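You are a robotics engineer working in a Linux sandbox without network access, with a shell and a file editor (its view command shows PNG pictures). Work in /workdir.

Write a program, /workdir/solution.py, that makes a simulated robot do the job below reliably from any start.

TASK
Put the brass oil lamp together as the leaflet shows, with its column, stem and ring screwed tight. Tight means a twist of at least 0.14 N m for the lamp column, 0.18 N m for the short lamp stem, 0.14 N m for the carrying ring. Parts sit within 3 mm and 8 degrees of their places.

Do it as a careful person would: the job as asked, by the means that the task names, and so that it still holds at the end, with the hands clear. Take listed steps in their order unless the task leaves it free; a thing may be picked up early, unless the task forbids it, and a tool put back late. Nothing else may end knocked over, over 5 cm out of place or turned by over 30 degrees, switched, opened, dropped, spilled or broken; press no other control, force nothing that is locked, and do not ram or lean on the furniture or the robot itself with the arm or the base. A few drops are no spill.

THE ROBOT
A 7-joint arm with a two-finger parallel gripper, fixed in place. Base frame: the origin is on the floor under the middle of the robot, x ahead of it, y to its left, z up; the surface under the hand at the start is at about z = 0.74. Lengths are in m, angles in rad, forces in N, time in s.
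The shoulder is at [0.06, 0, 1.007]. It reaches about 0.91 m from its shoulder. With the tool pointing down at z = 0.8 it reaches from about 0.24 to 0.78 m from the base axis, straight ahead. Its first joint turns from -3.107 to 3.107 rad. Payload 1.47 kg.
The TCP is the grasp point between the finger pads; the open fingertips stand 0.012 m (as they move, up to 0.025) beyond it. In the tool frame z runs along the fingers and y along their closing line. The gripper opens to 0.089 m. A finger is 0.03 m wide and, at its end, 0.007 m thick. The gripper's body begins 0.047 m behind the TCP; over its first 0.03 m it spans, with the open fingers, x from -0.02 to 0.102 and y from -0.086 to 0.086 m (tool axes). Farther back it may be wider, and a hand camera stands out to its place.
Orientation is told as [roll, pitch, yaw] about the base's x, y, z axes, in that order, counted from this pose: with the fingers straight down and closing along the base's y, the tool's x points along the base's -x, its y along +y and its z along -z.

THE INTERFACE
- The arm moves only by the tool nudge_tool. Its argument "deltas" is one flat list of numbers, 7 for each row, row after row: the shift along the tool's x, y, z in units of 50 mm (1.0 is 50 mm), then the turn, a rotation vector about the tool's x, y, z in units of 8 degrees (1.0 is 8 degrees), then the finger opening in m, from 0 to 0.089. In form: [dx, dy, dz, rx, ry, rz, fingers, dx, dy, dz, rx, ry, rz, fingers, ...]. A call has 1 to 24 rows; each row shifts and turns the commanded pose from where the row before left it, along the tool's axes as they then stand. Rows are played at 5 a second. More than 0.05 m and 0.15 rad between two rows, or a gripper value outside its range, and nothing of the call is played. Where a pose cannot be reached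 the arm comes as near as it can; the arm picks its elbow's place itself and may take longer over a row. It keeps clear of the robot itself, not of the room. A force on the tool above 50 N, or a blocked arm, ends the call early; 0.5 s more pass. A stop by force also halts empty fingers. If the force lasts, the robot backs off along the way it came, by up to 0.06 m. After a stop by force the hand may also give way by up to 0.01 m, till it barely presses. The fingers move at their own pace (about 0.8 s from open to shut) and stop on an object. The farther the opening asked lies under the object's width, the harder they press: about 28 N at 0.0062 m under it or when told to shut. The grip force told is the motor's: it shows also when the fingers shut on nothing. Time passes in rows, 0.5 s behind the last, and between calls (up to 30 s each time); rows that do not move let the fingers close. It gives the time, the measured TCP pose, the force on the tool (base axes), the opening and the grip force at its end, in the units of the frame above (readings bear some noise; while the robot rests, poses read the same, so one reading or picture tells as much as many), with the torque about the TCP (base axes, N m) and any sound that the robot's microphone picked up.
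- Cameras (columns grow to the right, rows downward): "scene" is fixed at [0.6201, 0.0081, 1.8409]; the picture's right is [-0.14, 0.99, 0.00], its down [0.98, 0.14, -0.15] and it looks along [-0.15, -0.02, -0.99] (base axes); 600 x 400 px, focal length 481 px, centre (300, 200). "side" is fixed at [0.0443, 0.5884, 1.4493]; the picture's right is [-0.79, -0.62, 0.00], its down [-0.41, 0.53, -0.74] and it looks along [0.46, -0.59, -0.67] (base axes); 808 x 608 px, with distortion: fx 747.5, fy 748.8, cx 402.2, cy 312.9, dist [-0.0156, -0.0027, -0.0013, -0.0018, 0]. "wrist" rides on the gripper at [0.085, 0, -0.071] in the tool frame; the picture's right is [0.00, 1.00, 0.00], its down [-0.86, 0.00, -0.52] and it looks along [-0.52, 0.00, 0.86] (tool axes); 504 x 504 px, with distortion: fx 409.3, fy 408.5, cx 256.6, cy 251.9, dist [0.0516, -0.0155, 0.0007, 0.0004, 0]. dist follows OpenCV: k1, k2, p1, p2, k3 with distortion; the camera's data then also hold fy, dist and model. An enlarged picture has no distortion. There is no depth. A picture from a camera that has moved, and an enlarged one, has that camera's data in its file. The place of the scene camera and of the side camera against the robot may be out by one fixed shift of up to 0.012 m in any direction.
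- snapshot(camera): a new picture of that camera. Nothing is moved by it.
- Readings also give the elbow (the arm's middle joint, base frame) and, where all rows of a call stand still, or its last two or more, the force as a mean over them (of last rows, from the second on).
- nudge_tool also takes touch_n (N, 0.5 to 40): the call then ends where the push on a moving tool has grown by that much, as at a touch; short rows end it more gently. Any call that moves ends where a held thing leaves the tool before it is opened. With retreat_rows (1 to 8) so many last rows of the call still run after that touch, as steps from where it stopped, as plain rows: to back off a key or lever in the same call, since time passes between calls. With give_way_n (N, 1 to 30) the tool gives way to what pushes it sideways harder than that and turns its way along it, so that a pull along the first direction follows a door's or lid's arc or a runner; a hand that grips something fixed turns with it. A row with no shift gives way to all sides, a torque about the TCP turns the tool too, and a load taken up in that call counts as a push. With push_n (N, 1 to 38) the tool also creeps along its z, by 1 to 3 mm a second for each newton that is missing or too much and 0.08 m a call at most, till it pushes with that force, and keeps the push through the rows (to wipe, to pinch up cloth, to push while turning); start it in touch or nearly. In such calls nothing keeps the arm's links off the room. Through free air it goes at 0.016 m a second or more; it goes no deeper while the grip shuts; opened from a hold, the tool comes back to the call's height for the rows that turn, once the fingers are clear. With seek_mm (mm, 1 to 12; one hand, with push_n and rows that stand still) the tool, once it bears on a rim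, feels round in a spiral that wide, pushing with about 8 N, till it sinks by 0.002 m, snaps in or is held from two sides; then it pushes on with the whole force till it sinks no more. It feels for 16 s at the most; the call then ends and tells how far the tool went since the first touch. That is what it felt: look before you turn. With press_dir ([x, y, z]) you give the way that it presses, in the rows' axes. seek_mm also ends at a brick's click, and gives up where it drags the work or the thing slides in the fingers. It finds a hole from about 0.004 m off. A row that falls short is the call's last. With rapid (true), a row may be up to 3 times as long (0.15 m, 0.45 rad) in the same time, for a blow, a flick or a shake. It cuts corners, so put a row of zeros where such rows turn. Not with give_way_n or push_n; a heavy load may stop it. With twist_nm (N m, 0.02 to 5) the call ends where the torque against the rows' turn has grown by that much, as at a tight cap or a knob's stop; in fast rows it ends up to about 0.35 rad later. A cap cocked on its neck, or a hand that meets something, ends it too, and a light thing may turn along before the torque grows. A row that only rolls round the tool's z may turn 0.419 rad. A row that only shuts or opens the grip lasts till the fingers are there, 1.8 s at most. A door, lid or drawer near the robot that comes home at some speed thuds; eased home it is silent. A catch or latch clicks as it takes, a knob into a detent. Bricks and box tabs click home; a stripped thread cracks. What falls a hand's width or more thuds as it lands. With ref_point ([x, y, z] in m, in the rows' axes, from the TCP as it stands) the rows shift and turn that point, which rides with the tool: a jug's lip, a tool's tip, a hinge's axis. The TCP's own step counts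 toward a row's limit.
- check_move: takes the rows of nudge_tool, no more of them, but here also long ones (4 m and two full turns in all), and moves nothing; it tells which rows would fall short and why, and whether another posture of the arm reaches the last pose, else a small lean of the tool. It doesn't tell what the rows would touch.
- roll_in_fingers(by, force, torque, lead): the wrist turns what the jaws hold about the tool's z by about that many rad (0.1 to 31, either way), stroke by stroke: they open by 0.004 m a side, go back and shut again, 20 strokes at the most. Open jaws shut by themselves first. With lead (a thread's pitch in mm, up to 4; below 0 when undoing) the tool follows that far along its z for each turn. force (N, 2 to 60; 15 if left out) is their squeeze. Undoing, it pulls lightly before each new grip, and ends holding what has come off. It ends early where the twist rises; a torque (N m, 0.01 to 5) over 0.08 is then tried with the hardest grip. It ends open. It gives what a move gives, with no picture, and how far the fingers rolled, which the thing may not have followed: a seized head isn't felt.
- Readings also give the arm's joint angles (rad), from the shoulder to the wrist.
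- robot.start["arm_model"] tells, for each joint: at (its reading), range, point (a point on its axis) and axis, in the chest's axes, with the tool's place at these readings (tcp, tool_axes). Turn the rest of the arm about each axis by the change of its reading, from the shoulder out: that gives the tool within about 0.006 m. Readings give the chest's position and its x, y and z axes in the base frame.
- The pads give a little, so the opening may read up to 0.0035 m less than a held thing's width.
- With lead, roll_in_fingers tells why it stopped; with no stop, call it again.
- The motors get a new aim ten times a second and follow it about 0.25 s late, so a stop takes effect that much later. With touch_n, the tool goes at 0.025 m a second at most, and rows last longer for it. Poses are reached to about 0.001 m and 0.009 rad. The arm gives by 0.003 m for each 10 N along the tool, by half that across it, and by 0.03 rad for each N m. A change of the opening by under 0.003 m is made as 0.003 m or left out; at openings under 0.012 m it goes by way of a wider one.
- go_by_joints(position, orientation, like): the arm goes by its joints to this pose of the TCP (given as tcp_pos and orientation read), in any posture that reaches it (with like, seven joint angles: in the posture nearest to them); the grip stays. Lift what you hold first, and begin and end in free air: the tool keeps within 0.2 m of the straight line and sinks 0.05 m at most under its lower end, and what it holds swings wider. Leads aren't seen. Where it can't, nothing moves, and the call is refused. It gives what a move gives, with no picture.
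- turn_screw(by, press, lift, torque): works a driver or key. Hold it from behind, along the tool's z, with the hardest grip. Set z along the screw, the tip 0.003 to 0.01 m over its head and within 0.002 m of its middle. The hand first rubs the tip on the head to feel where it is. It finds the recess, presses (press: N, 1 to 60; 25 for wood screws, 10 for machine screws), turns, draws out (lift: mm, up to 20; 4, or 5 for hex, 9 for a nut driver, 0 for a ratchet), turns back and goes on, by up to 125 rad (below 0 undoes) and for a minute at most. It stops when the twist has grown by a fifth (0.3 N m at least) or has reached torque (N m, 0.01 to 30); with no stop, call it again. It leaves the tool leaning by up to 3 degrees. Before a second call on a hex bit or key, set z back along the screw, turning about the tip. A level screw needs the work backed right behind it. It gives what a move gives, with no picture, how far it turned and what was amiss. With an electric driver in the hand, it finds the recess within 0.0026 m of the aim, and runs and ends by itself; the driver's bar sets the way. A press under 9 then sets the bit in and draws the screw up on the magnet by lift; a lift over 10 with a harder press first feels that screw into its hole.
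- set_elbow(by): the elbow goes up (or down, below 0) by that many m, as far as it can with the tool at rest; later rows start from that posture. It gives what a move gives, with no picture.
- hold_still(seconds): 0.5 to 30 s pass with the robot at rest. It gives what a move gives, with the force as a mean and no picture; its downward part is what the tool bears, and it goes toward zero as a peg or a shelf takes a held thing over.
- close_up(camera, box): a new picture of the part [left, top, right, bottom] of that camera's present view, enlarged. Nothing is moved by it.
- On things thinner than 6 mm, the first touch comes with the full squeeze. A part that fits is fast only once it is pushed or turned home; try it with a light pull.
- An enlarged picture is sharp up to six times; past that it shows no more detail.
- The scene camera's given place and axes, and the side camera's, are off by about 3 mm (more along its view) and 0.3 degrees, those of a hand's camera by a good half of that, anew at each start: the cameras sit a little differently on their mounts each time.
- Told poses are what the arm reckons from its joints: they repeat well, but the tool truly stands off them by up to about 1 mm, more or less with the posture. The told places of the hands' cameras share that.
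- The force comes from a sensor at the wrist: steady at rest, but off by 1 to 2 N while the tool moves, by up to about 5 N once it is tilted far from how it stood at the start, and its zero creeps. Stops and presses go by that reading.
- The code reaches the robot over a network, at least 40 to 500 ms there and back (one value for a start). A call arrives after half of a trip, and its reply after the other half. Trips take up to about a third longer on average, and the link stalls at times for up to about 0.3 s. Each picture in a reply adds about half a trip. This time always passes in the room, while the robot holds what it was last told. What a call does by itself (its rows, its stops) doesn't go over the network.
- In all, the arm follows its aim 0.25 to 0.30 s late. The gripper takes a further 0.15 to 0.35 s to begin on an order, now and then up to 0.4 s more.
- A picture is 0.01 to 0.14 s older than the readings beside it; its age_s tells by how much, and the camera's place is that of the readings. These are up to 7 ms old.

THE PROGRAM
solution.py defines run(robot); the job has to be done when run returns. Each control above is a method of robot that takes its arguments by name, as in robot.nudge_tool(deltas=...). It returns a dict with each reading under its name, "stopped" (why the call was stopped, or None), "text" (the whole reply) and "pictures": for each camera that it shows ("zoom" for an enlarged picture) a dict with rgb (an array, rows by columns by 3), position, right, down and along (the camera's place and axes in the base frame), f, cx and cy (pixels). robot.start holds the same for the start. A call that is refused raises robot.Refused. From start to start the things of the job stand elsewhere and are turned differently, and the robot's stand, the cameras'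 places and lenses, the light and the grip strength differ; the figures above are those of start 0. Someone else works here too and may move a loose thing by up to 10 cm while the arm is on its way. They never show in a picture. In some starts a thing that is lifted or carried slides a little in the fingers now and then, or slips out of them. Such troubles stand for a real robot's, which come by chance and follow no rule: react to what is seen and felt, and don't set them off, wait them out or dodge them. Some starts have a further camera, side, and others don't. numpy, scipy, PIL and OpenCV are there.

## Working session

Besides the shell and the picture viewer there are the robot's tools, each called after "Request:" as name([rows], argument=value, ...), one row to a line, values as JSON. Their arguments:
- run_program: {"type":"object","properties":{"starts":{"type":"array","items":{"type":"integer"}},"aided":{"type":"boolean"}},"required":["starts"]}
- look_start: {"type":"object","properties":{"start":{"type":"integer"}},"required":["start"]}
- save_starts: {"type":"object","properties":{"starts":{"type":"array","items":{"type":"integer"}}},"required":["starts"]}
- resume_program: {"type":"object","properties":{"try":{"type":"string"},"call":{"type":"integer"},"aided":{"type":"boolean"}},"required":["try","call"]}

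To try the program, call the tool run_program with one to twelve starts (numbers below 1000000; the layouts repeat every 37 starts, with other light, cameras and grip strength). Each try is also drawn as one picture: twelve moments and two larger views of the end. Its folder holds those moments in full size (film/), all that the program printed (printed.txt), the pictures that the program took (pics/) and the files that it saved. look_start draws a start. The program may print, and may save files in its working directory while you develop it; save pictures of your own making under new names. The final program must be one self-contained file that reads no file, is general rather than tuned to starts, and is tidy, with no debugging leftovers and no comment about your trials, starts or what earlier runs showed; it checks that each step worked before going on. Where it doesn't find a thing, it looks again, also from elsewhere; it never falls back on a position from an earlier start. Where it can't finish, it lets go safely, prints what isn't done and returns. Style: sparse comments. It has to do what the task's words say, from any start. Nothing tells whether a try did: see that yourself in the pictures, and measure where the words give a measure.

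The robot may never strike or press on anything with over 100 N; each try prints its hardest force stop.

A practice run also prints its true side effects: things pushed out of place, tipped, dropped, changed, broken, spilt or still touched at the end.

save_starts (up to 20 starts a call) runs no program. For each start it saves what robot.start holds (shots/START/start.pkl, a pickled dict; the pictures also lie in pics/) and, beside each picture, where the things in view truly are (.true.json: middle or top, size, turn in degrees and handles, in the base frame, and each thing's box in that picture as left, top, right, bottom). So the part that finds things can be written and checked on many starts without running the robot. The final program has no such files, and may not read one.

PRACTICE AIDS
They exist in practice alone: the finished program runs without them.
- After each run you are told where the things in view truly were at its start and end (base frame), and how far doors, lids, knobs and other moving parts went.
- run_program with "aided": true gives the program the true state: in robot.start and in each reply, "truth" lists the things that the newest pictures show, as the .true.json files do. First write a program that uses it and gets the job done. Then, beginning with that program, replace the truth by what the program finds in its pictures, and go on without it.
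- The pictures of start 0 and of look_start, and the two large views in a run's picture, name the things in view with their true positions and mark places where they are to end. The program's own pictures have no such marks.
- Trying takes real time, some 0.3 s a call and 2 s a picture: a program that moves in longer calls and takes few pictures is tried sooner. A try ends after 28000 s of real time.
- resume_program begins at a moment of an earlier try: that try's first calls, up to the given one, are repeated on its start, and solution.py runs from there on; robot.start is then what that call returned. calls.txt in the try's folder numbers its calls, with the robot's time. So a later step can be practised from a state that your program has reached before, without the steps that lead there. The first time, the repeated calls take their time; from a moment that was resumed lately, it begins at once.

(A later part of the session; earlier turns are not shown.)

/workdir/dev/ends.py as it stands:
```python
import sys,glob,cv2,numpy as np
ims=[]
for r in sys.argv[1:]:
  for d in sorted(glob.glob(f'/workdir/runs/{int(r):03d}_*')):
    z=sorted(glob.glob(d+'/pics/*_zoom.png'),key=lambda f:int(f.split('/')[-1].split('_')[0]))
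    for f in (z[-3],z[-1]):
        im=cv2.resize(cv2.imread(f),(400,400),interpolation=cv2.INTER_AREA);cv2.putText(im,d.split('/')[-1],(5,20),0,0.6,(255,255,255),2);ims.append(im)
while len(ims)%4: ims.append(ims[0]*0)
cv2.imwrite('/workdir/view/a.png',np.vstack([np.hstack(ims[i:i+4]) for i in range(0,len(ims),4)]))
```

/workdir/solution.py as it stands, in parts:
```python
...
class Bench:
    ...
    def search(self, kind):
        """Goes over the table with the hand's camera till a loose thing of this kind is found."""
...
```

Request:
run_program(starts=[447,448,449,450,451,452,453,454,455,456,457,458], aided=false)

```text
start 447: the program ran to its end; ended at 1041 s after 612 calls; force stops 0; side effects: none; picture: runs/096_start447/film.png
truly, at the start (base frame, m): lamp foot middle [0.54, 0.274, 0.762], turned 141.0 degrees; four-beaked oil font middle [0.33, 0.39, 0.758], turned -51.0 degrees; wick holder middle [0.597, 0.426, 0.758], turned 101.0 degrees; wick holder middle [0.313, 0.544, 0.758], turned 104.0 degrees; wick holder middle [0.436, 0.582, 0.747], turned -46.0 degrees; wick holder middle [0.643, 0.569, 0.758], turned -129.0 degrees; font lid middle [0.191, 0.69, 0.75], turned 148.0 degrees; lamp shade middle [0.654, 0.121, 0.793], turned -46.0 degrees; lamp shade middle [0.717, 0.056, 0.793], turned -46.0 degrees; lamp column middle [0.756, 0.244, 0.757], turned -91.0 degrees; short lamp stem middle [0.674, 0.382, 0.754], turned 90.0 degrees; carrying ring middle [0.836, 0.279, 0.75], turned 42.0 degrees
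truly, at the end (base frame, m): lamp foot middle [0.54, 0.274, 0.762], turned 141.0 degrees; four-beaked oil font middle [0.541, 0.275, 0.85], turned -141.0 degrees; wick holder middle [0.55, 0.353, 0.875], turned 102.0 degrees; wick holder middle [0.618, 0.266, 0.875], turned 63.0 degrees; wick holder middle [0.463, 0.283, 0.875], turned 0.0 degrees; wick holder middle [0.532, 0.197, 0.875], turned 91.0 degrees; font lid middle [0.54, 0.274, 0.876], turned 91.0 degrees; lamp shade middle [0.592, 0.316, 0.9], turned 128.0 degrees; lamp shade middle [0.489, 0.234, 0.9], turned -51.0 degrees; lamp column middle [0.54, 0.274, 0.835], turned 0.0 degrees; short lamp stem middle [0.54, 0.274, 0.917], turned 118.0 degrees; carrying ring middle [0.54, 0.274, 0.969], turned 42.0 degrees; shade block middle [0.685, 0.089, 0.751], turned -46.0 degrees
The column is tight at 0.25 N m.
The stem is tight at 0.36 N m.
Setback: the ring has shifted in the fingers.
The ring is tight at 0.39 N m.
Setback: the shade has shifted in the fingers.

start 448: the program ran to its end; ended at 1066 s after 608 calls; force stops 0; side effects: none; picture: runs/096_start448/film.png
truly, at the start (base frame, m): lamp foot middle [0.614, 0.256, 0.762], turned -32.0 degrees; four-beaked oil font middle [0.246, 0.464, 0.758], turned -112.0 degrees; wick holder middle [0.433, 0.346, 0.758], turned -28.0 degrees; wick holder middle [0.531, 0.339, 0.758], turned -17.0 degrees; wick holder middle [0.574, 0.493, 0.758], turned -119.0 degrees; wick holder middle [0.494, 0.406, 0.758], turned 36.0 degrees; font lid middle [0.37, 0.256, 0.75], turned 68.0 degrees; lamp shade middle [0.604, 0.059, 0.793], turned -40.0 degrees; lamp shade middle [0.673, 0.002, 0.793], turned -40.0 degrees;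 lamp column middle [0.787, 0.135, 0.767], turned 29.0 degrees; short lamp stem middle [0.769, 0.052, 0.754], turned 12.0 degrees; carrying ring middle [0.857, 0.235, 0.748], turned -177.0 degrees; shade block middle [0.639, 0.03, 0.751], turned -40.0 degrees
truly, at the end (base frame, m): lamp foot middle [0.527, 0.207, 0.762], turned -32.0 degrees; four-beaked oil font middle [0.527, 0.206, 0.85], turned -38.0 degrees; wick holder middle [0.537, 0.129, 0.875], turned -34.0 degrees; wick holder middle [0.519, 0.283, 0.875], turned -16.0 degrees; wick holder middle [0.45, 0.197, 0.875], turned -107.0 degrees; wick holder middle [0.605, 0.215, 0.875], turned 76.0 degrees; font lid middle [0.527, 0.207, 0.876], turned 43.0 degrees; lamp shade middle [0.579, 0.165, 0.9], turned 52.0 degrees; lamp shade middle [0.476, 0.248, 0.9], turned -128.0 degrees; lamp column middle [0.527, 0.207, 0.835], turned 135.0 degrees; short lamp stem middle [0.527, 0.207, 0.917], turned 72.0 degrees; carrying ring middle [0.527, 0.207, 0.969], turned 29.0 degrees; shade block middle [0.639, 0.03, 0.751], turned -40.0 degrees
The column is tight at 0.24 N m.
Setback: the fingers missed the lid.
The stem is tight at 0.33 N m.
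The ring is tight at 0.39 N m.
Setback: the shade has shifted in the fingers.

start 449: the program ran to its end; ended at 970 s after 615 calls; force stops 0; side effects: none; picture: runs/096_start449/film.png
truly, at the start (base frame, m): lamp foot middle [0.636, 0.379, 0.762], turned -94.0 degrees; four-beaked oil font middle [0.374, 0.436, 0.758], turned -20.0 degrees; wick holder middle [0.586, 0.522, 0.758], turned 116.0 degrees; wick holder middle [0.415, 0.278, 0.758], turned -28.0 degrees; wick holder middle [0.262, 0.493, 0.758], turned -6.0 degrees; wick holder middle [0.531, 0.293, 0.758], turned 125.0 degrees; font lid middle [0.195, 0.611, 0.75], turned 130.0 degrees; lamp shade middle [0.686, 0.117, 0.793], turned -50.0 degrees; lamp shade middle [0.744, 0.048, 0.793], turned -50.0 degrees; lamp column middle [0.627, 0.164, 0.756], turned -95.0 degrees; short lamp stem middle [0.813, -0.02, 0.754], turned -175.0 degrees; carrying ring middle [0.594, 0.086, 0.748], turned 91.0 degrees
truly, at the end (base frame, m): lamp foot middle [0.557, 0.328, 0.762], turned -95.0 degrees; four-beaked oil font middle [0.557, 0.329, 0.85], turned -24.0 degrees; wick holder middle [0.63, 0.357, 0.875], turned -146.0 degrees; wick holder middle [0.585, 0.255, 0.875], turned -32.0 degrees; wick holder middle [0.53, 0.402, 0.875], turned -49.0 degrees; wick holder middle [0.485, 0.301, 0.875], turned 180.0 degrees; font lid middle [0.557, 0.328, 0.876], turned 76.0 degrees; lamp shade middle [0.617, 0.302, 0.9], turned 66.0 degrees; lamp shade middle [0.497, 0.356, 0.9], turned -114.0 degrees; lamp column middle [0.557, 0.328, 0.835], turned -110.0 degrees; short lamp stem middle [0.557, 0.328, 0.917], turned -111.0 degrees; carrying ring middle [0.557, 0.328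, 0.969], turned 43.0 degrees; shade block middle [0.715, 0.082, 0.751], turned -50.0 degrees
The column is tight at 0.24 N m.
The stem is tight at 0.26 N m.
The ring is tight at 0.37 N m.
Setback: the shade has shifted in the fingers.

start 450: the program ran to its end; ended at 750 s after 549 calls; force stops 0; side effects: none; picture: runs/096_start450/film.png
truly, at the start (base frame, m): lamp foot middle [0.477, -0.04, 0.762], turned -90.0 degrees; four-beaked oil font middle [0.4, 0.183, 0.758], turned -109.0 degrees; wick holder middle [0.535, 0.325, 0.758], turned -2.0 degrees; wick holder middle [0.674, 0.146, 0.758], turned 74.0 degrees; wick holder middle [0.654, -0.043, 0.758], turned -16.0 degrees; wick holder middle [0.628, 0.123, 0.758], turned -55.0 degrees; font lid middle [0.419, 0.434, 0.75], turned 48.0 degrees; lamp shade middle [0.447, -0.212, 0.793], turned -91.0 degrees; lamp shade middle [0.446, -0.302, 0.793], turned -91.0 degrees; lamp column middle [0.373, -0.273, 0.761], turned 179.0 degrees; short lamp stem middle [0.622, -0.416, 0.754], turned -145.0 degrees; carrying ring middle [0.531, -0.513, 0.748], turned -46.0 degrees; wick block middle [0.59, 0.23, 0.749], turned -90.0 degrees
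truly, at the end (base frame, m): lamp foot middle [0.476, -0.04, 0.762], turned -91.0 degrees; four-beaked oil font middle [0.477, -0.04, 0.85], turned -97.0 degrees; wick holder middle [0.539, 0.008, 0.875], turned -39.0 degrees; wick holder middle [0.43, 0.022, 0.875], turned 57.0 degrees; wick holder middle [0.416, -0.088, 0.875], turned -33.0 degrees; wick holder middle [0.525, -0.102, 0.875], turned -56.0 degrees; font lid middle [0.476, -0.04, 0.876], turned -31.0 degrees; lamp shade middle [0.486, 0.025, 0.9], turned -8.0 degrees; lamp shade middle [0.469, -0.106, 0.9], turned 173.0 degrees; lamp column middle [0.476, -0.04, 0.835], turned -43.0 degrees; short lamp stem middle [0.476, -0.04, 0.917], turned -131.0 degrees; carrying ring middle [0.476, -0.04, 0.969], turned -55.0 degrees; shade block middle [0.446, -0.256, 0.751], turned -91.0 degrees
The column is tight at 0.24 N m.
The stem is tight at 0.30 N m.
The ring is tight at 0.32 N m.

start 451: the program ran to its end; ended at 905 s after 603 calls; force stops 0; side effects: none; picture: runs/096_start451/film.png
truly, at the start (base frame, m): lamp foot middle [0.508, 0.101, 0.762], turned 56.0 degrees; four-beaked oil font middle [0.292, 0.401, 0.758], turned -13.0 degrees; wick holder middle [0.442, 0.249, 0.758], turned 72.0 degrees; wick holder middle [0.41, 0.321, 0.758], turned -169.0 degrees; wick holder middle [0.128, 0.578, 0.758], turned -73.0 degrees; wick holder middle [0.243, 0.617, 0.758], turned -52.0 degrees; font lid middle [0.442, 0.654, 0.75], turned -110.0 degrees; lamp shade middle [0.622, 0.021, 0.793], turned -45.0 degrees; lamp shade middle [0.685, -0.044, 0.793], turned -45.0 degrees; lamp column middle [0.553, 0.26, 0.756], turned -119.0 degrees; short lamp stem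 middle [0.553, -0.022, 0.753], turned -64.0 degrees; carrying ring middle [0.868, 0.094, 0.748], turned -15.0 degrees; wick block middle [0.396, 0.509, 0.749], turned -45.0 degrees
truly, at the end (base frame, m): lamp foot middle [0.509, 0.101, 0.762], turned 56.0 degrees; four-beaked oil font middle [0.509, 0.101, 0.85], turned -83.0 degrees; wick holder middle [0.447, 0.149, 0.875], turned 38.0 degrees; wick holder middle [0.571, 0.053, 0.875], turned 148.0 degrees; wick holder middle [0.557, 0.163, 0.875], turned -172.0 degrees; wick holder middle [0.462, 0.039, 0.875], turned -128.0 degrees; font lid middle [0.508, 0.101, 0.876], turned -163.0 degrees; lamp shade middle [0.501, 0.166, 0.9], turned 7.0 degrees; lamp shade middle [0.517, 0.035, 0.9], turned -173.0 degrees; lamp column middle [0.509, 0.101, 0.835], turned 71.0 degrees; short lamp stem middle [0.509, 0.101, 0.917], turned 63.0 degrees; carrying ring middle [0.509, 0.101, 0.969], turned -151.0 degrees; shade block middle [0.653, -0.012, 0.751], turned -45.0 degrees
The column is tight at 0.24 N m.
Setback: the stem slipped out of the fingers.
The stem is tight at 0.31 N m.
The ring is tight at 0.47 N m.
Setback: the shade has shifted in the fingers.

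start 452: the program ran to its end; ended at 751 s after 561 calls; force stops 0; side effects: none; picture: runs/096_start452/film.png
truly, at the start (base frame, m): lamp foot middle [0.518, -0.218, 0.762], turned 67.0 degrees; four-beaked oil font middle [0.456, 0.018, 0.758], turned 53.0 degrees; wick holder middle [0.644, -0.119, 0.758], turned -47.0 degrees; wick holder middle [0.651, 0.197, 0.758], turned 147.0 degrees; wick holder middle [0.586, -0.02, 0.758], turned -84.0 degrees; wick holder middle [0.643, 0.242, 0.758], turned -128.0 degrees; font lid middle [0.566, 0.366, 0.75], turned 76.0 degrees; lamp shade middle [0.396, -0.378, 0.793], turned -77.0 degrees; lamp shade middle [0.417, -0.466, 0.793], turned -77.0 degrees; lamp column middle [0.695, -0.043, 0.756], turned 107.0 degrees; short lamp stem middle [0.36, -0.226, 0.753], turned -156.0 degrees; carrying ring middle [0.673, -0.341, 0.748], turned -169.0 degrees; wick block middle [0.59, 0.13, 0.749], turned -90.0 degrees
truly, at the end (base frame, m): lamp foot middle [0.518, -0.218, 0.762], turned 67.0 degrees; four-beaked oil font middle [0.518, -0.219, 0.85], turned 84.0 degrees; wick holder middle [0.567, -0.279, 0.875], turned -71.0 degrees; wick holder middle [0.469, -0.159, 0.875], turned 111.0 degrees; wick holder middle [0.579, -0.169, 0.875], turned -100.0 degrees; wick holder middle [0.458, -0.268, 0.875], turned 154.0 degrees; font lid middle [0.518, -0.219, 0.876], turned 16.0 degrees; lamp shade middle [0.525, -0.153, 0.9], turned -6.0 degrees; lamp shade middle [0.511, -0.285, 0.9], turned 174.0 degrees; lamp column middle [0.518, -0.218, 0.835], turned 127.0 degrees; short lamp stem middle [0.518, -0.218, 0.917], turned -161.0 degrees; carrying ring middle [0.518, -0.218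, 0.969], turned 163.0 degrees; shade block middle [0.406, -0.422, 0.751], turned -77.0 degrees; peg board middle [0.56, -0.45, 0.751], turned -90.0 degrees
The column is tight at 0.24 N m.
The stem is tight at 0.36 N m.
The ring is tight at 0.32 N m.

start 453: the program ran to its end; ended at 853 s after 628 calls; force stops 0; side effects: none; picture: runs/096_start453/film.png
truly, at the start (base frame, m): lamp foot middle [0.564, 0.095, 0.762], turned 174.0 degrees; four-beaked oil font middle [0.355, 0.329, 0.758], turned 89.0 degrees; wick holder middle [0.548, 0.266, 0.758], turned -176.0 degrees; wick holder middle [0.497, 0.419, 0.758], turned 157.0 degrees; wick holder middle [0.606, 0.247, 0.758], turned 131.0 degrees; wick holder middle [0.651, 0.498, 0.758], turned -146.0 degrees; font lid middle [0.38, 0.554, 0.75], turned -55.0 degrees; lamp shade middle [0.439, -0.065, 0.793], turned -98.0 degrees; lamp shade middle [0.426, -0.154, 0.793], turned -98.0 degrees; lamp column middle [0.668, -0.31, 0.76], turned -114.0 degrees; short lamp stem middle [0.663, -0.02, 0.753], turned -115.0 degrees; carrying ring middle [0.322, -0.242, 0.748], turned -72.0 degrees; wick block middle [0.59, 0.38, 0.749], turned -90.0 degrees
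truly, at the end (base frame, m): lamp foot middle [0.564, 0.095, 0.762], turned 174.0 degrees; four-beaked oil font middle [0.564, 0.096, 0.85], turned 53.0 degrees; wick holder middle [0.554, 0.174, 0.875], turned 157.0 degrees; wick holder middle [0.575, 0.019, 0.875], turned 135.0 degrees; wick holder middle [0.642, 0.107, 0.875], turned 124.0 degrees; wick holder middle [0.487, 0.085, 0.875], turned -113.0 degrees; font lid middle [0.565, 0.095, 0.876], turned -107.0 degrees; lamp shade middle [0.604, 0.149, 0.9], turned -37.0 degrees; lamp shade middle [0.525, 0.043, 0.9], turned -37.0 degrees; lamp column middle [0.564, 0.095, 0.835], turned -55.0 degrees; short lamp stem middle [0.564, 0.095, 0.917], turned -134.0 degrees; carrying ring middle [0.564, 0.095, 0.969], turned 153.0 degrees; shade block middle [0.432, -0.109, 0.751], turned -98.0 degrees; peg board middle [0.653, -0.182, 0.751], turned -84.0 degrees
The column is tight at 0.24 N m.
Setback: the hand met something on its way to the font.
Setback: the font has shifted in the fingers.
Setback: the stem has shifted in the fingers.
The stem is tight at 0.29 N m.
The ring is tight at 0.35 N m.

start 454: the program ran to its end; ended at 996 s after 562 calls; force stops 0; side effects: none; picture: runs/096_start454/film.png
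truly, at the start (base frame, m): lamp foot middle [0.397, -0.039, 0.762], turned 4.0 degrees; four-beaked oil font middle [0.393, 0.146, 0.758], turned 96.0 degrees; wick holder middle [0.649, -0.05, 0.758], turned -141.0 degrees; wick holder middle [0.454, 0.275, 0.758], turned -91.0 degrees; wick holder middle [0.646, -0.147, 0.758], turned -62.0 degrees; wick holder middle [0.588, -0.095, 0.758], turned 69.0 degrees; font lid middle [0.366, 0.326, 0.75], turned 171.0 degrees; lamp shade middle [0.451, -0.227, 0.793], turned -112.0 degrees; lamp shade middle [0.418, -0.311, 0.793], turned -111.0 degrees; lamp column middle [0.531, -0.204, 0.755], turned 123.0 degrees; short lamp stem middle [0.478, -0.385, 0.754], turned 93.0 degrees; carrying ring middle [0.559, -0.265, 0.755], turned -78.0 degrees; shade block middle [0.435, -0.269, 0.751], turned -111.0 degrees; peg board middle [0.564, -0.353, 0.751], turned -111.0 degrees
truly, at the end (base frame, m): lamp foot middle [0.397, -0.039, 0.762], turned 4.0 degrees; four-beaked oil font middle [0.397, -0.038, 0.85], turned 85.0 degrees; wick holder middle [0.337, -0.089, 0.875], turned -157.0 degrees; wick holder middle [0.447, -0.098, 0.875], turned -166.0 degrees; wick holder middle [0.347, 0.021, 0.875], turned -32.0 degrees; wick holder middle [0.457, 0.012, 0.875], turned 14.0 degrees; font lid middle [0.398, -0.038, 0.876], turned 117.0 degrees; lamp shade middle [0.391, -0.104, 0.9], turned 175.0 degrees; lamp shade middle [0.402, 0.028, 0.9], turned -5.0 degrees; lamp column middle [0.397, -0.039, 0.835], turned 30.0 degrees; short lamp stem middle [0.397, -0.039, 0.917], turned 138.0 degrees; carrying ring middle [0.397, -0.039, 0.969], turned -130.0 degrees; shade block middle [0.434, -0.269, 0.751],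 turned -111.0 degrees
The column is tight at 0.23 N m.
The stem is tight at 0.29 N m.
The ring is tight at 0.34 N m.
Setback: the shade has shifted in the fingers.

start 455: the program ran to its end; ended at 899 s after 585 calls; force stops 0; side effects: none; picture: runs/096_start455/film.png
truly, at the start (base frame, m): lamp foot middle [0.401, -0.22, 0.762], turned 26.0 degrees; four-beaked oil font middle [0.43, 0.03, 0.758], turned -90.0 degrees; wick holder middle [0.314, 0.183, 0.758], turned -110.0 degrees; wick holder middle [0.643, 0.06, 0.758], turned -159.0 degrees; wick holder middle [0.45, -0.078, 0.758], turned -108.0 degrees; wick holder middle [0.648, -0.246, 0.758], turned 116.0 degrees; font lid middle [0.462, 0.163, 0.75], turned -85.0 degrees; lamp shade middle [0.42, -0.38, 0.793], turned -117.0 degrees; lamp shade middle [0.38, -0.46, 0.793], turned -117.0 degrees; lamp column middle [0.648, -0.107, 0.756], turned -41.0 degrees; short lamp stem middle [0.67, -0.344, 0.754], turned 28.0 degrees; carrying ring middle [0.584, -0.411, 0.76], turned 92.0 degrees; wick block middle [0.59, 0.08, 0.749], turned -90.0 degrees; leaflet middle [0.851, -0.212, 0.873], turned -93.0 degrees
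truly, at the end (base frame, m): lamp foot middle [0.401, -0.218, 0.762], turned 26.0 degrees; four-beaked oil font middle [0.401, -0.218, 0.85], turned -127.0 degrees; wick holder middle [0.389, -0.141, 0.875], turned -175.0 degrees; wick holder middle [0.412, -0.295, 0.875], turned 134.0 degrees; wick holder middle [0.478, -0.207, 0.875], turned -155.0 degrees; wick holder middle [0.324, -0.229, 0.875], turned 90.0 degrees; font lid middle [0.401, -0.218, 0.876], turned -153.0 degrees; lamp shade middle [0.441, -0.165, 0.9], turned -37.0 degrees; lamp shade middle [0.361, -0.272, 0.9], turned 143.0 degrees; lamp column middle [0.401, -0.218, 0.835], turned 50.0 degrees; short lamp stem middle [0.401, -0.218, 0.917], turned -22.0 degrees; carrying ring middle [0.401, -0.218, 0.969], turned -39.0 degrees; shade block middle [0.4, -0.42, 0.751], turned -117.0 degrees
The column is tight at 0.24 N m.
The stem is tight at 0.29 N m.
The ring is tight at 0.33 N m.

start 456: the program ran to its end; ended at 813 s after 555 calls; force stops 0; side effects: none; picture: runs/096_start456/film.png
truly, at the start (base frame, m): lamp foot middle [0.559, -0.026, 0.762], turned 93.0 degrees; four-beaked oil font middle [0.35, 0.085, 0.758], turned 158.0 degrees; wick holder middle [0.405, -0.16, 0.758], turned 63.0 degrees; wick holder middle [0.681, 0.272, 0.758], turned 35.0 degrees; wick holder middle [0.441, -0.073, 0.758], turned -175.0 degrees; wick holder middle [0.479, 0.162, 0.758], turned -165.0 degrees; font lid middle [0.406, 0.341, 0.75], turned 103.0 degrees; lamp shade middle [0.29, -0.319, 0.793], turned -85.0 degrees; lamp shade middle [0.298, -0.408, 0.793], turned -85.0 degrees; lamp column middle [0.569, -0.25, 0.756], turned -168.0 degrees; short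 lamp stem middle [0.475, -0.251, 0.754], turned -29.0 degrees; carrying ring middle [0.541, -0.52, 0.748], turned 168.0 degrees; leaflet middle [0.773, -0.012, 0.873], turned -90.0 degrees; wick block middle [0.54, 0.18, 0.749], turned -90.0 degrees; shade block middle [0.294, -0.363, 0.751], turned -85.0 degrees
truly, at the end (base frame, m): lamp foot middle [0.559, -0.027, 0.762], turned 93.0 degrees; four-beaked oil font middle [0.56, -0.027, 0.85], turned 68.0 degrees; wick holder middle [0.488, -0.058, 0.875], turned 111.0 degrees; wick holder middle [0.632, 0.004, 0.875], turned 24.0 degrees; wick holder middle [0.59, -0.098, 0.875], turned -168.0 degrees; wick holder middle [0.529, 0.045, 0.875], turned -156.0 degrees; font lid middle [0.56, -0.027, 0.876], turned 51.0 degrees; lamp shade middle [0.536, -0.089, 0.9], turned -22.0 degrees; lamp shade middle [0.584, 0.035, 0.9], turned 158.0 degrees; lamp column middle [0.559, -0.027, 0.835], turned 111.0 degrees; short lamp stem middle [0.559, -0.027, 0.917], turned 49.0 degrees; carrying ring middle [0.559, -0.027, 0.969], turned 173.0 degrees; leaflet middle [0.773, -0.012, 0.873], turned -90.0 degrees
The column is tight at 0.23 N m.
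The stem is tight at 0.34 N m.
The ring is tight at 0.38 N m.

start 457: the program ran to its end; ended at 856 s after 555 calls; force stops 0; side effects: none; picture: runs/096_start457/film.png
truly, at the start (base frame, m): lamp foot middle [0.521, -0.23, 0.762], turned -4.0 degrees; four-beaked oil font middle [0.336, 0.004, 0.758], turned 84.0 degrees; wick holder middle [0.487, -0.061, 0.758], turned 142.0 degrees; wick holder middle [0.501, 0.01, 0.758], turned -104.0 degrees; wick holder middle [0.523, 0.178, 0.758], turned 168.0 degrees; wick holder middle [0.628, -0.04, 0.758], turned 106.0 degrees; font lid middle [0.372, 0.25, 0.75], turned -1.0 degrees; lamp shade middle [0.354, -0.348, 0.793], turned -109.0 degrees; lamp shade middle [0.325, -0.433, 0.793], turned -109.0 degrees; lamp column middle [0.349, -0.162, 0.756], turned -135.0 degrees; short lamp stem middle [0.367, -0.281, 0.753], turned -103.0 degrees; carrying ring middle [0.655, -0.336, 0.748], turned -149.0 degrees; shade block middle [0.34, -0.39, 0.751], turned -109.0 degrees
truly, at the end (base frame, m): lamp foot middle [0.521, -0.23, 0.762], turned -4.0 degrees; four-beaked oil font middle [0.521, -0.23, 0.85], turned 97.0 degrees; wick holder middle [0.473, -0.291, 0.875], turned 120.0 degrees; wick holder middle [0.57, -0.169, 0.875], turned -126.0 degrees; wick holder middle [0.46, -0.182, 0.875], turned 167.0 degrees; wick holder middle [0.583, -0.278, 0.875], turned 64.0 degrees; font lid middle [0.521, -0.23, 0.876], turned -60.0 degrees; lamp shade middle [0.513, -0.164, 0.9], turned 7.0 degrees; lamp shade middle [0.529, -0.295, 0.9], turned -173.0 degrees; lamp column middle [0.521, -0.23, 0.835], turned 53.0 degrees; short lamp stem middle [0.521, -0.23, 0.917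], turned 85.0 degrees; carrying ring middle [0.521, -0.23, 0.969], turned 161.0 degrees; shade block middle [0.339, -0.39, 0.751], turned -109.0 degrees; peg board middle [0.56, -0.5, 0.751], turned -90.0 degrees
The column is tight at 0.23 N m.
Setback: the font is not where it was.
The stem is tight at 0.29 N m.
The ring is tight at 0.37 N m.

start 458: the program ran to its end; ended at 927 s after 571 calls; force stops 0; side effects: none; picture: runs/096_start458/film.png
truly, at the start (base frame, m): lamp foot middle [0.327, -0.234, 0.762], turned -93.0 degrees; four-beaked oil font middle [0.506, -0.07, 0.758], turned -101.0 degrees; wick holder middle [0.415, 0.098, 0.758], turned 176.0 degrees; wick holder middle [0.649, 0.096, 0.747], turned -78.0 degrees; wick holder middle [0.308, -0.11, 0.758], turned 104.0 degrees; wick holder middle [0.537, -0.268, 0.758], turned -118.0 degrees; font lid middle [0.38, 0.322, 0.75], turned 118.0 degrees; lamp shade middle [0.321, -0.399, 0.793], turned -70.0 degrees; lamp shade middle [0.352, -0.484, 0.793], turned -70.0 degrees; lamp column middle [0.591, -0.537, 0.756], turned -11.0 degrees; short lamp stem middle [0.634, -0.271, 0.754], turned 72.0 degrees; carrying ring middle [0.618, -0.365, 0.748], turned -11.0 degrees; wick block middle [0.587, 0.124, 0.749], turned -81.0 degrees; leaflet middle [0.793, -0.146, 0.873], turned -92.0 degrees; shade block middle [0.337, -0.442, 0.751], turned -70.0 degrees; peg board middle [0.51, -0.45, 0.751], turned -90.0 degrees
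truly, at the end (base frame, m): lamp foot middle [0.327, -0.234, 0.762], turned -94.0 degrees; four-beaked oil font middle [0.328, -0.234, 0.85], turned -141.0 degrees; wick holder middle [0.405, -0.244, 0.875], turned 135.0 degrees; wick holder middle [0.25, -0.225, 0.875], turned -97.0 degrees; wick holder middle [0.336, -0.157, 0.875], turned 83.0 degrees; wick holder middle [0.319, -0.312, 0.875], turned -80.0 degrees; font lid middle [0.328, -0.234, 0.876], turned 16.0 degrees; lamp shade middle [0.379, -0.193, 0.9], turned -51.0 degrees; lamp shade middle [0.276, -0.276, 0.9], turned 129.0 degrees; lamp column middle [0.327, -0.234, 0.835], turned -162.0 degrees; short lamp stem middle [0.327, -0.234, 0.917], turned -43.0 degrees; carrying ring middle [0.327, -0.234, 0.969], turned -96.0 degrees; shade block middle [0.336, -0.441, 0.751], turned -70.0 degrees
The column is tight at 0.25 N m.
The stem is tight at 0.32 N m.
The ring is tight at 0.31 N m.
```

Request:
run_program(starts=[459], aided=false)

```text
start 459: the program ran to its end; ended at 856 s after 573 calls; force stops 0; side effects: none; picture: runs/097_start459/film.png
truly, at the start (base frame, m): lamp foot middle [0.449, -0.253, 0.762], turned 17.0 degrees; four-beaked oil font middle [0.455, -0.049, 0.758], turned -21.0 degrees; wick holder middle [0.622, -0.15, 0.758], turned 92.0 degrees; wick holder middle [0.729, -0.054, 0.758], turned -102.0 degrees; wick holder middle [0.691, -0.087, 0.758], turned -34.0 degrees; wick holder middle [0.66, -0.279, 0.758], turned 94.0 degrees; font lid middle [0.454, 0.149, 0.75], turned -62.0 degrees; lamp shade middle [0.365, -0.412, 0.793], turned -122.0 degrees; lamp shade middle [0.317, -0.488, 0.793], turned -122.0 degrees; lamp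 column middle [0.562, -0.411, 0.756], turned 124.0 degrees; short lamp stem middle [0.642, -0.627, 0.754], turned -5.0 degrees; carrying ring middle [0.481, -0.459, 0.748], turned 176.0 degrees; wick block middle [0.59, 0.03, 0.749], turned -90.0 degrees
truly, at the end (base frame, m): lamp foot middle [0.45, -0.252, 0.762], turned 17.0 degrees; four-beaked oil font middle [0.45, -0.253, 0.85], turned -126.0 degrees; wick holder middle [0.527, -0.241, 0.875], turned 66.0 degrees; wick holder middle [0.373, -0.264, 0.875], turned -130.0 degrees; wick holder middle [0.461, -0.33, 0.875], turned -60.0 degrees; wick holder middle [0.438, -0.175, 0.875], turned 107.0 degrees; font lid middle [0.45, -0.252, 0.876], turned -131.0 degrees; lamp shade middle [0.489, -0.199, 0.9], turned -36.0 degrees; lamp shade middle [0.41, -0.306, 0.9], turned 143.0 degrees; lamp column middle [0.45, -0.252, 0.835], turned -141.0 degrees; short lamp stem middle [0.45, -0.252, 0.917], turned -27.0 degrees; carrying ring middle [0.45, -0.252, 0.969], turned 139.0 degrees; shade block middle [0.341, -0.45, 0.751], turned -122.0 degrees
The column is tight at 0.23 N m.
The stem is tight at 0.29 N m.
The ring is tight at 0.34 N m.
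```

```bash
cd /workdir && python3 dev/ends.py 095 && cp view/a.png view/ends095.png && python3 dev/ends.py 096 && cp view/a.png view/ends096.png && cmp solution.py dev/tmp/final_094.py && echo same && cat runs/09[4-7]_start*/printed.txt | grep -v tight | sort | uniq -c | sort -rn; ls runs/096_start458
```

```text
same
     11 Setback: the shade has shifted in the fingers.
      3 Setback: the wick holder slipped out of the fingers.
      3 Setback: the stem has shifted in the fingers.
      3 Setback: the ring slipped out of the fingers.
      3 Setback: the hand met something on its way to the font.
      3 Setback: the font has shifted in the fingers.
      2 Setback: the ring has shifted in the fingers.
      2 Setback: the font slipped out of the fingers.
      2 Setback: the font is not where it was.
      2 Setback: the fingers missed the ring.
      2 Setback: the fingers missed the lid.
      2 Setback: the column slipped out of the fingers.
      2 Setback: a pose is out of reach.
      1 Setback: the wick holder cannot be taken where it lies.
      1 Setback: the stem slipped out of the fingers.
      1 Setback: the shade does not go in.
      1 Setback: the lid slipped out of the fingers.
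      1 Setback: the foot was not seen from all round.
      1 Setback: the column has shifted in the fingers.
calls.txt
film
film.png
pics
printed.txt
solution.py
```

View /workdir/view/ends095.png

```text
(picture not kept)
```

View /workdir/view/ends096.png

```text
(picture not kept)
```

```bash
cd /workdir && grep -l "slipped out" runs/09[4-7]_start*/printed.txt | wc -l; cat runs/09[4-7]_start*/printed.txt | grep -c "slipped out"; for p in column stem ring; do cat runs/09[4-7]_start*/printed.txt | grep "The $p is tight" | awk '{print $6}' | sort -n | sed -n '1p;$p' | xargs echo $p; done; grep -l "thud" runs/09[4-7]_start*/calls.txt; python3 - <<'E'
import ast,re
s=open('/workdir/solution.py').read()
t=ast.parse(s)
names=[]
for n in ast.walk(t):
    if isinstance(n,(ast.FunctionDef,ast.ClassDef)): names.append(n.name)
for n in t.body:
    if isinstance(n,ast.Assign):
        for x in n.targets:
            names+= [y.id for y in ast.walk(x) if isinstance(y,ast.Name)]
    if isinstance(n,(ast.Import,ast.ImportFrom)): names+=[a.asname or a.name for a in n.names]
print([n for n in set(names) if len(re.findall(r'\b'+re.escape(n)+r'\b',s))<2 and not n.startswith('__')])
print([l for l in s.splitlines() if re.search(r'truth|aided|\bstart \d|\brun \d',l)])
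E
```

```text
9
12
column 0.19 0.25
stem 0.25 0.36
ring 0.31 0.55
['run']
[]
```

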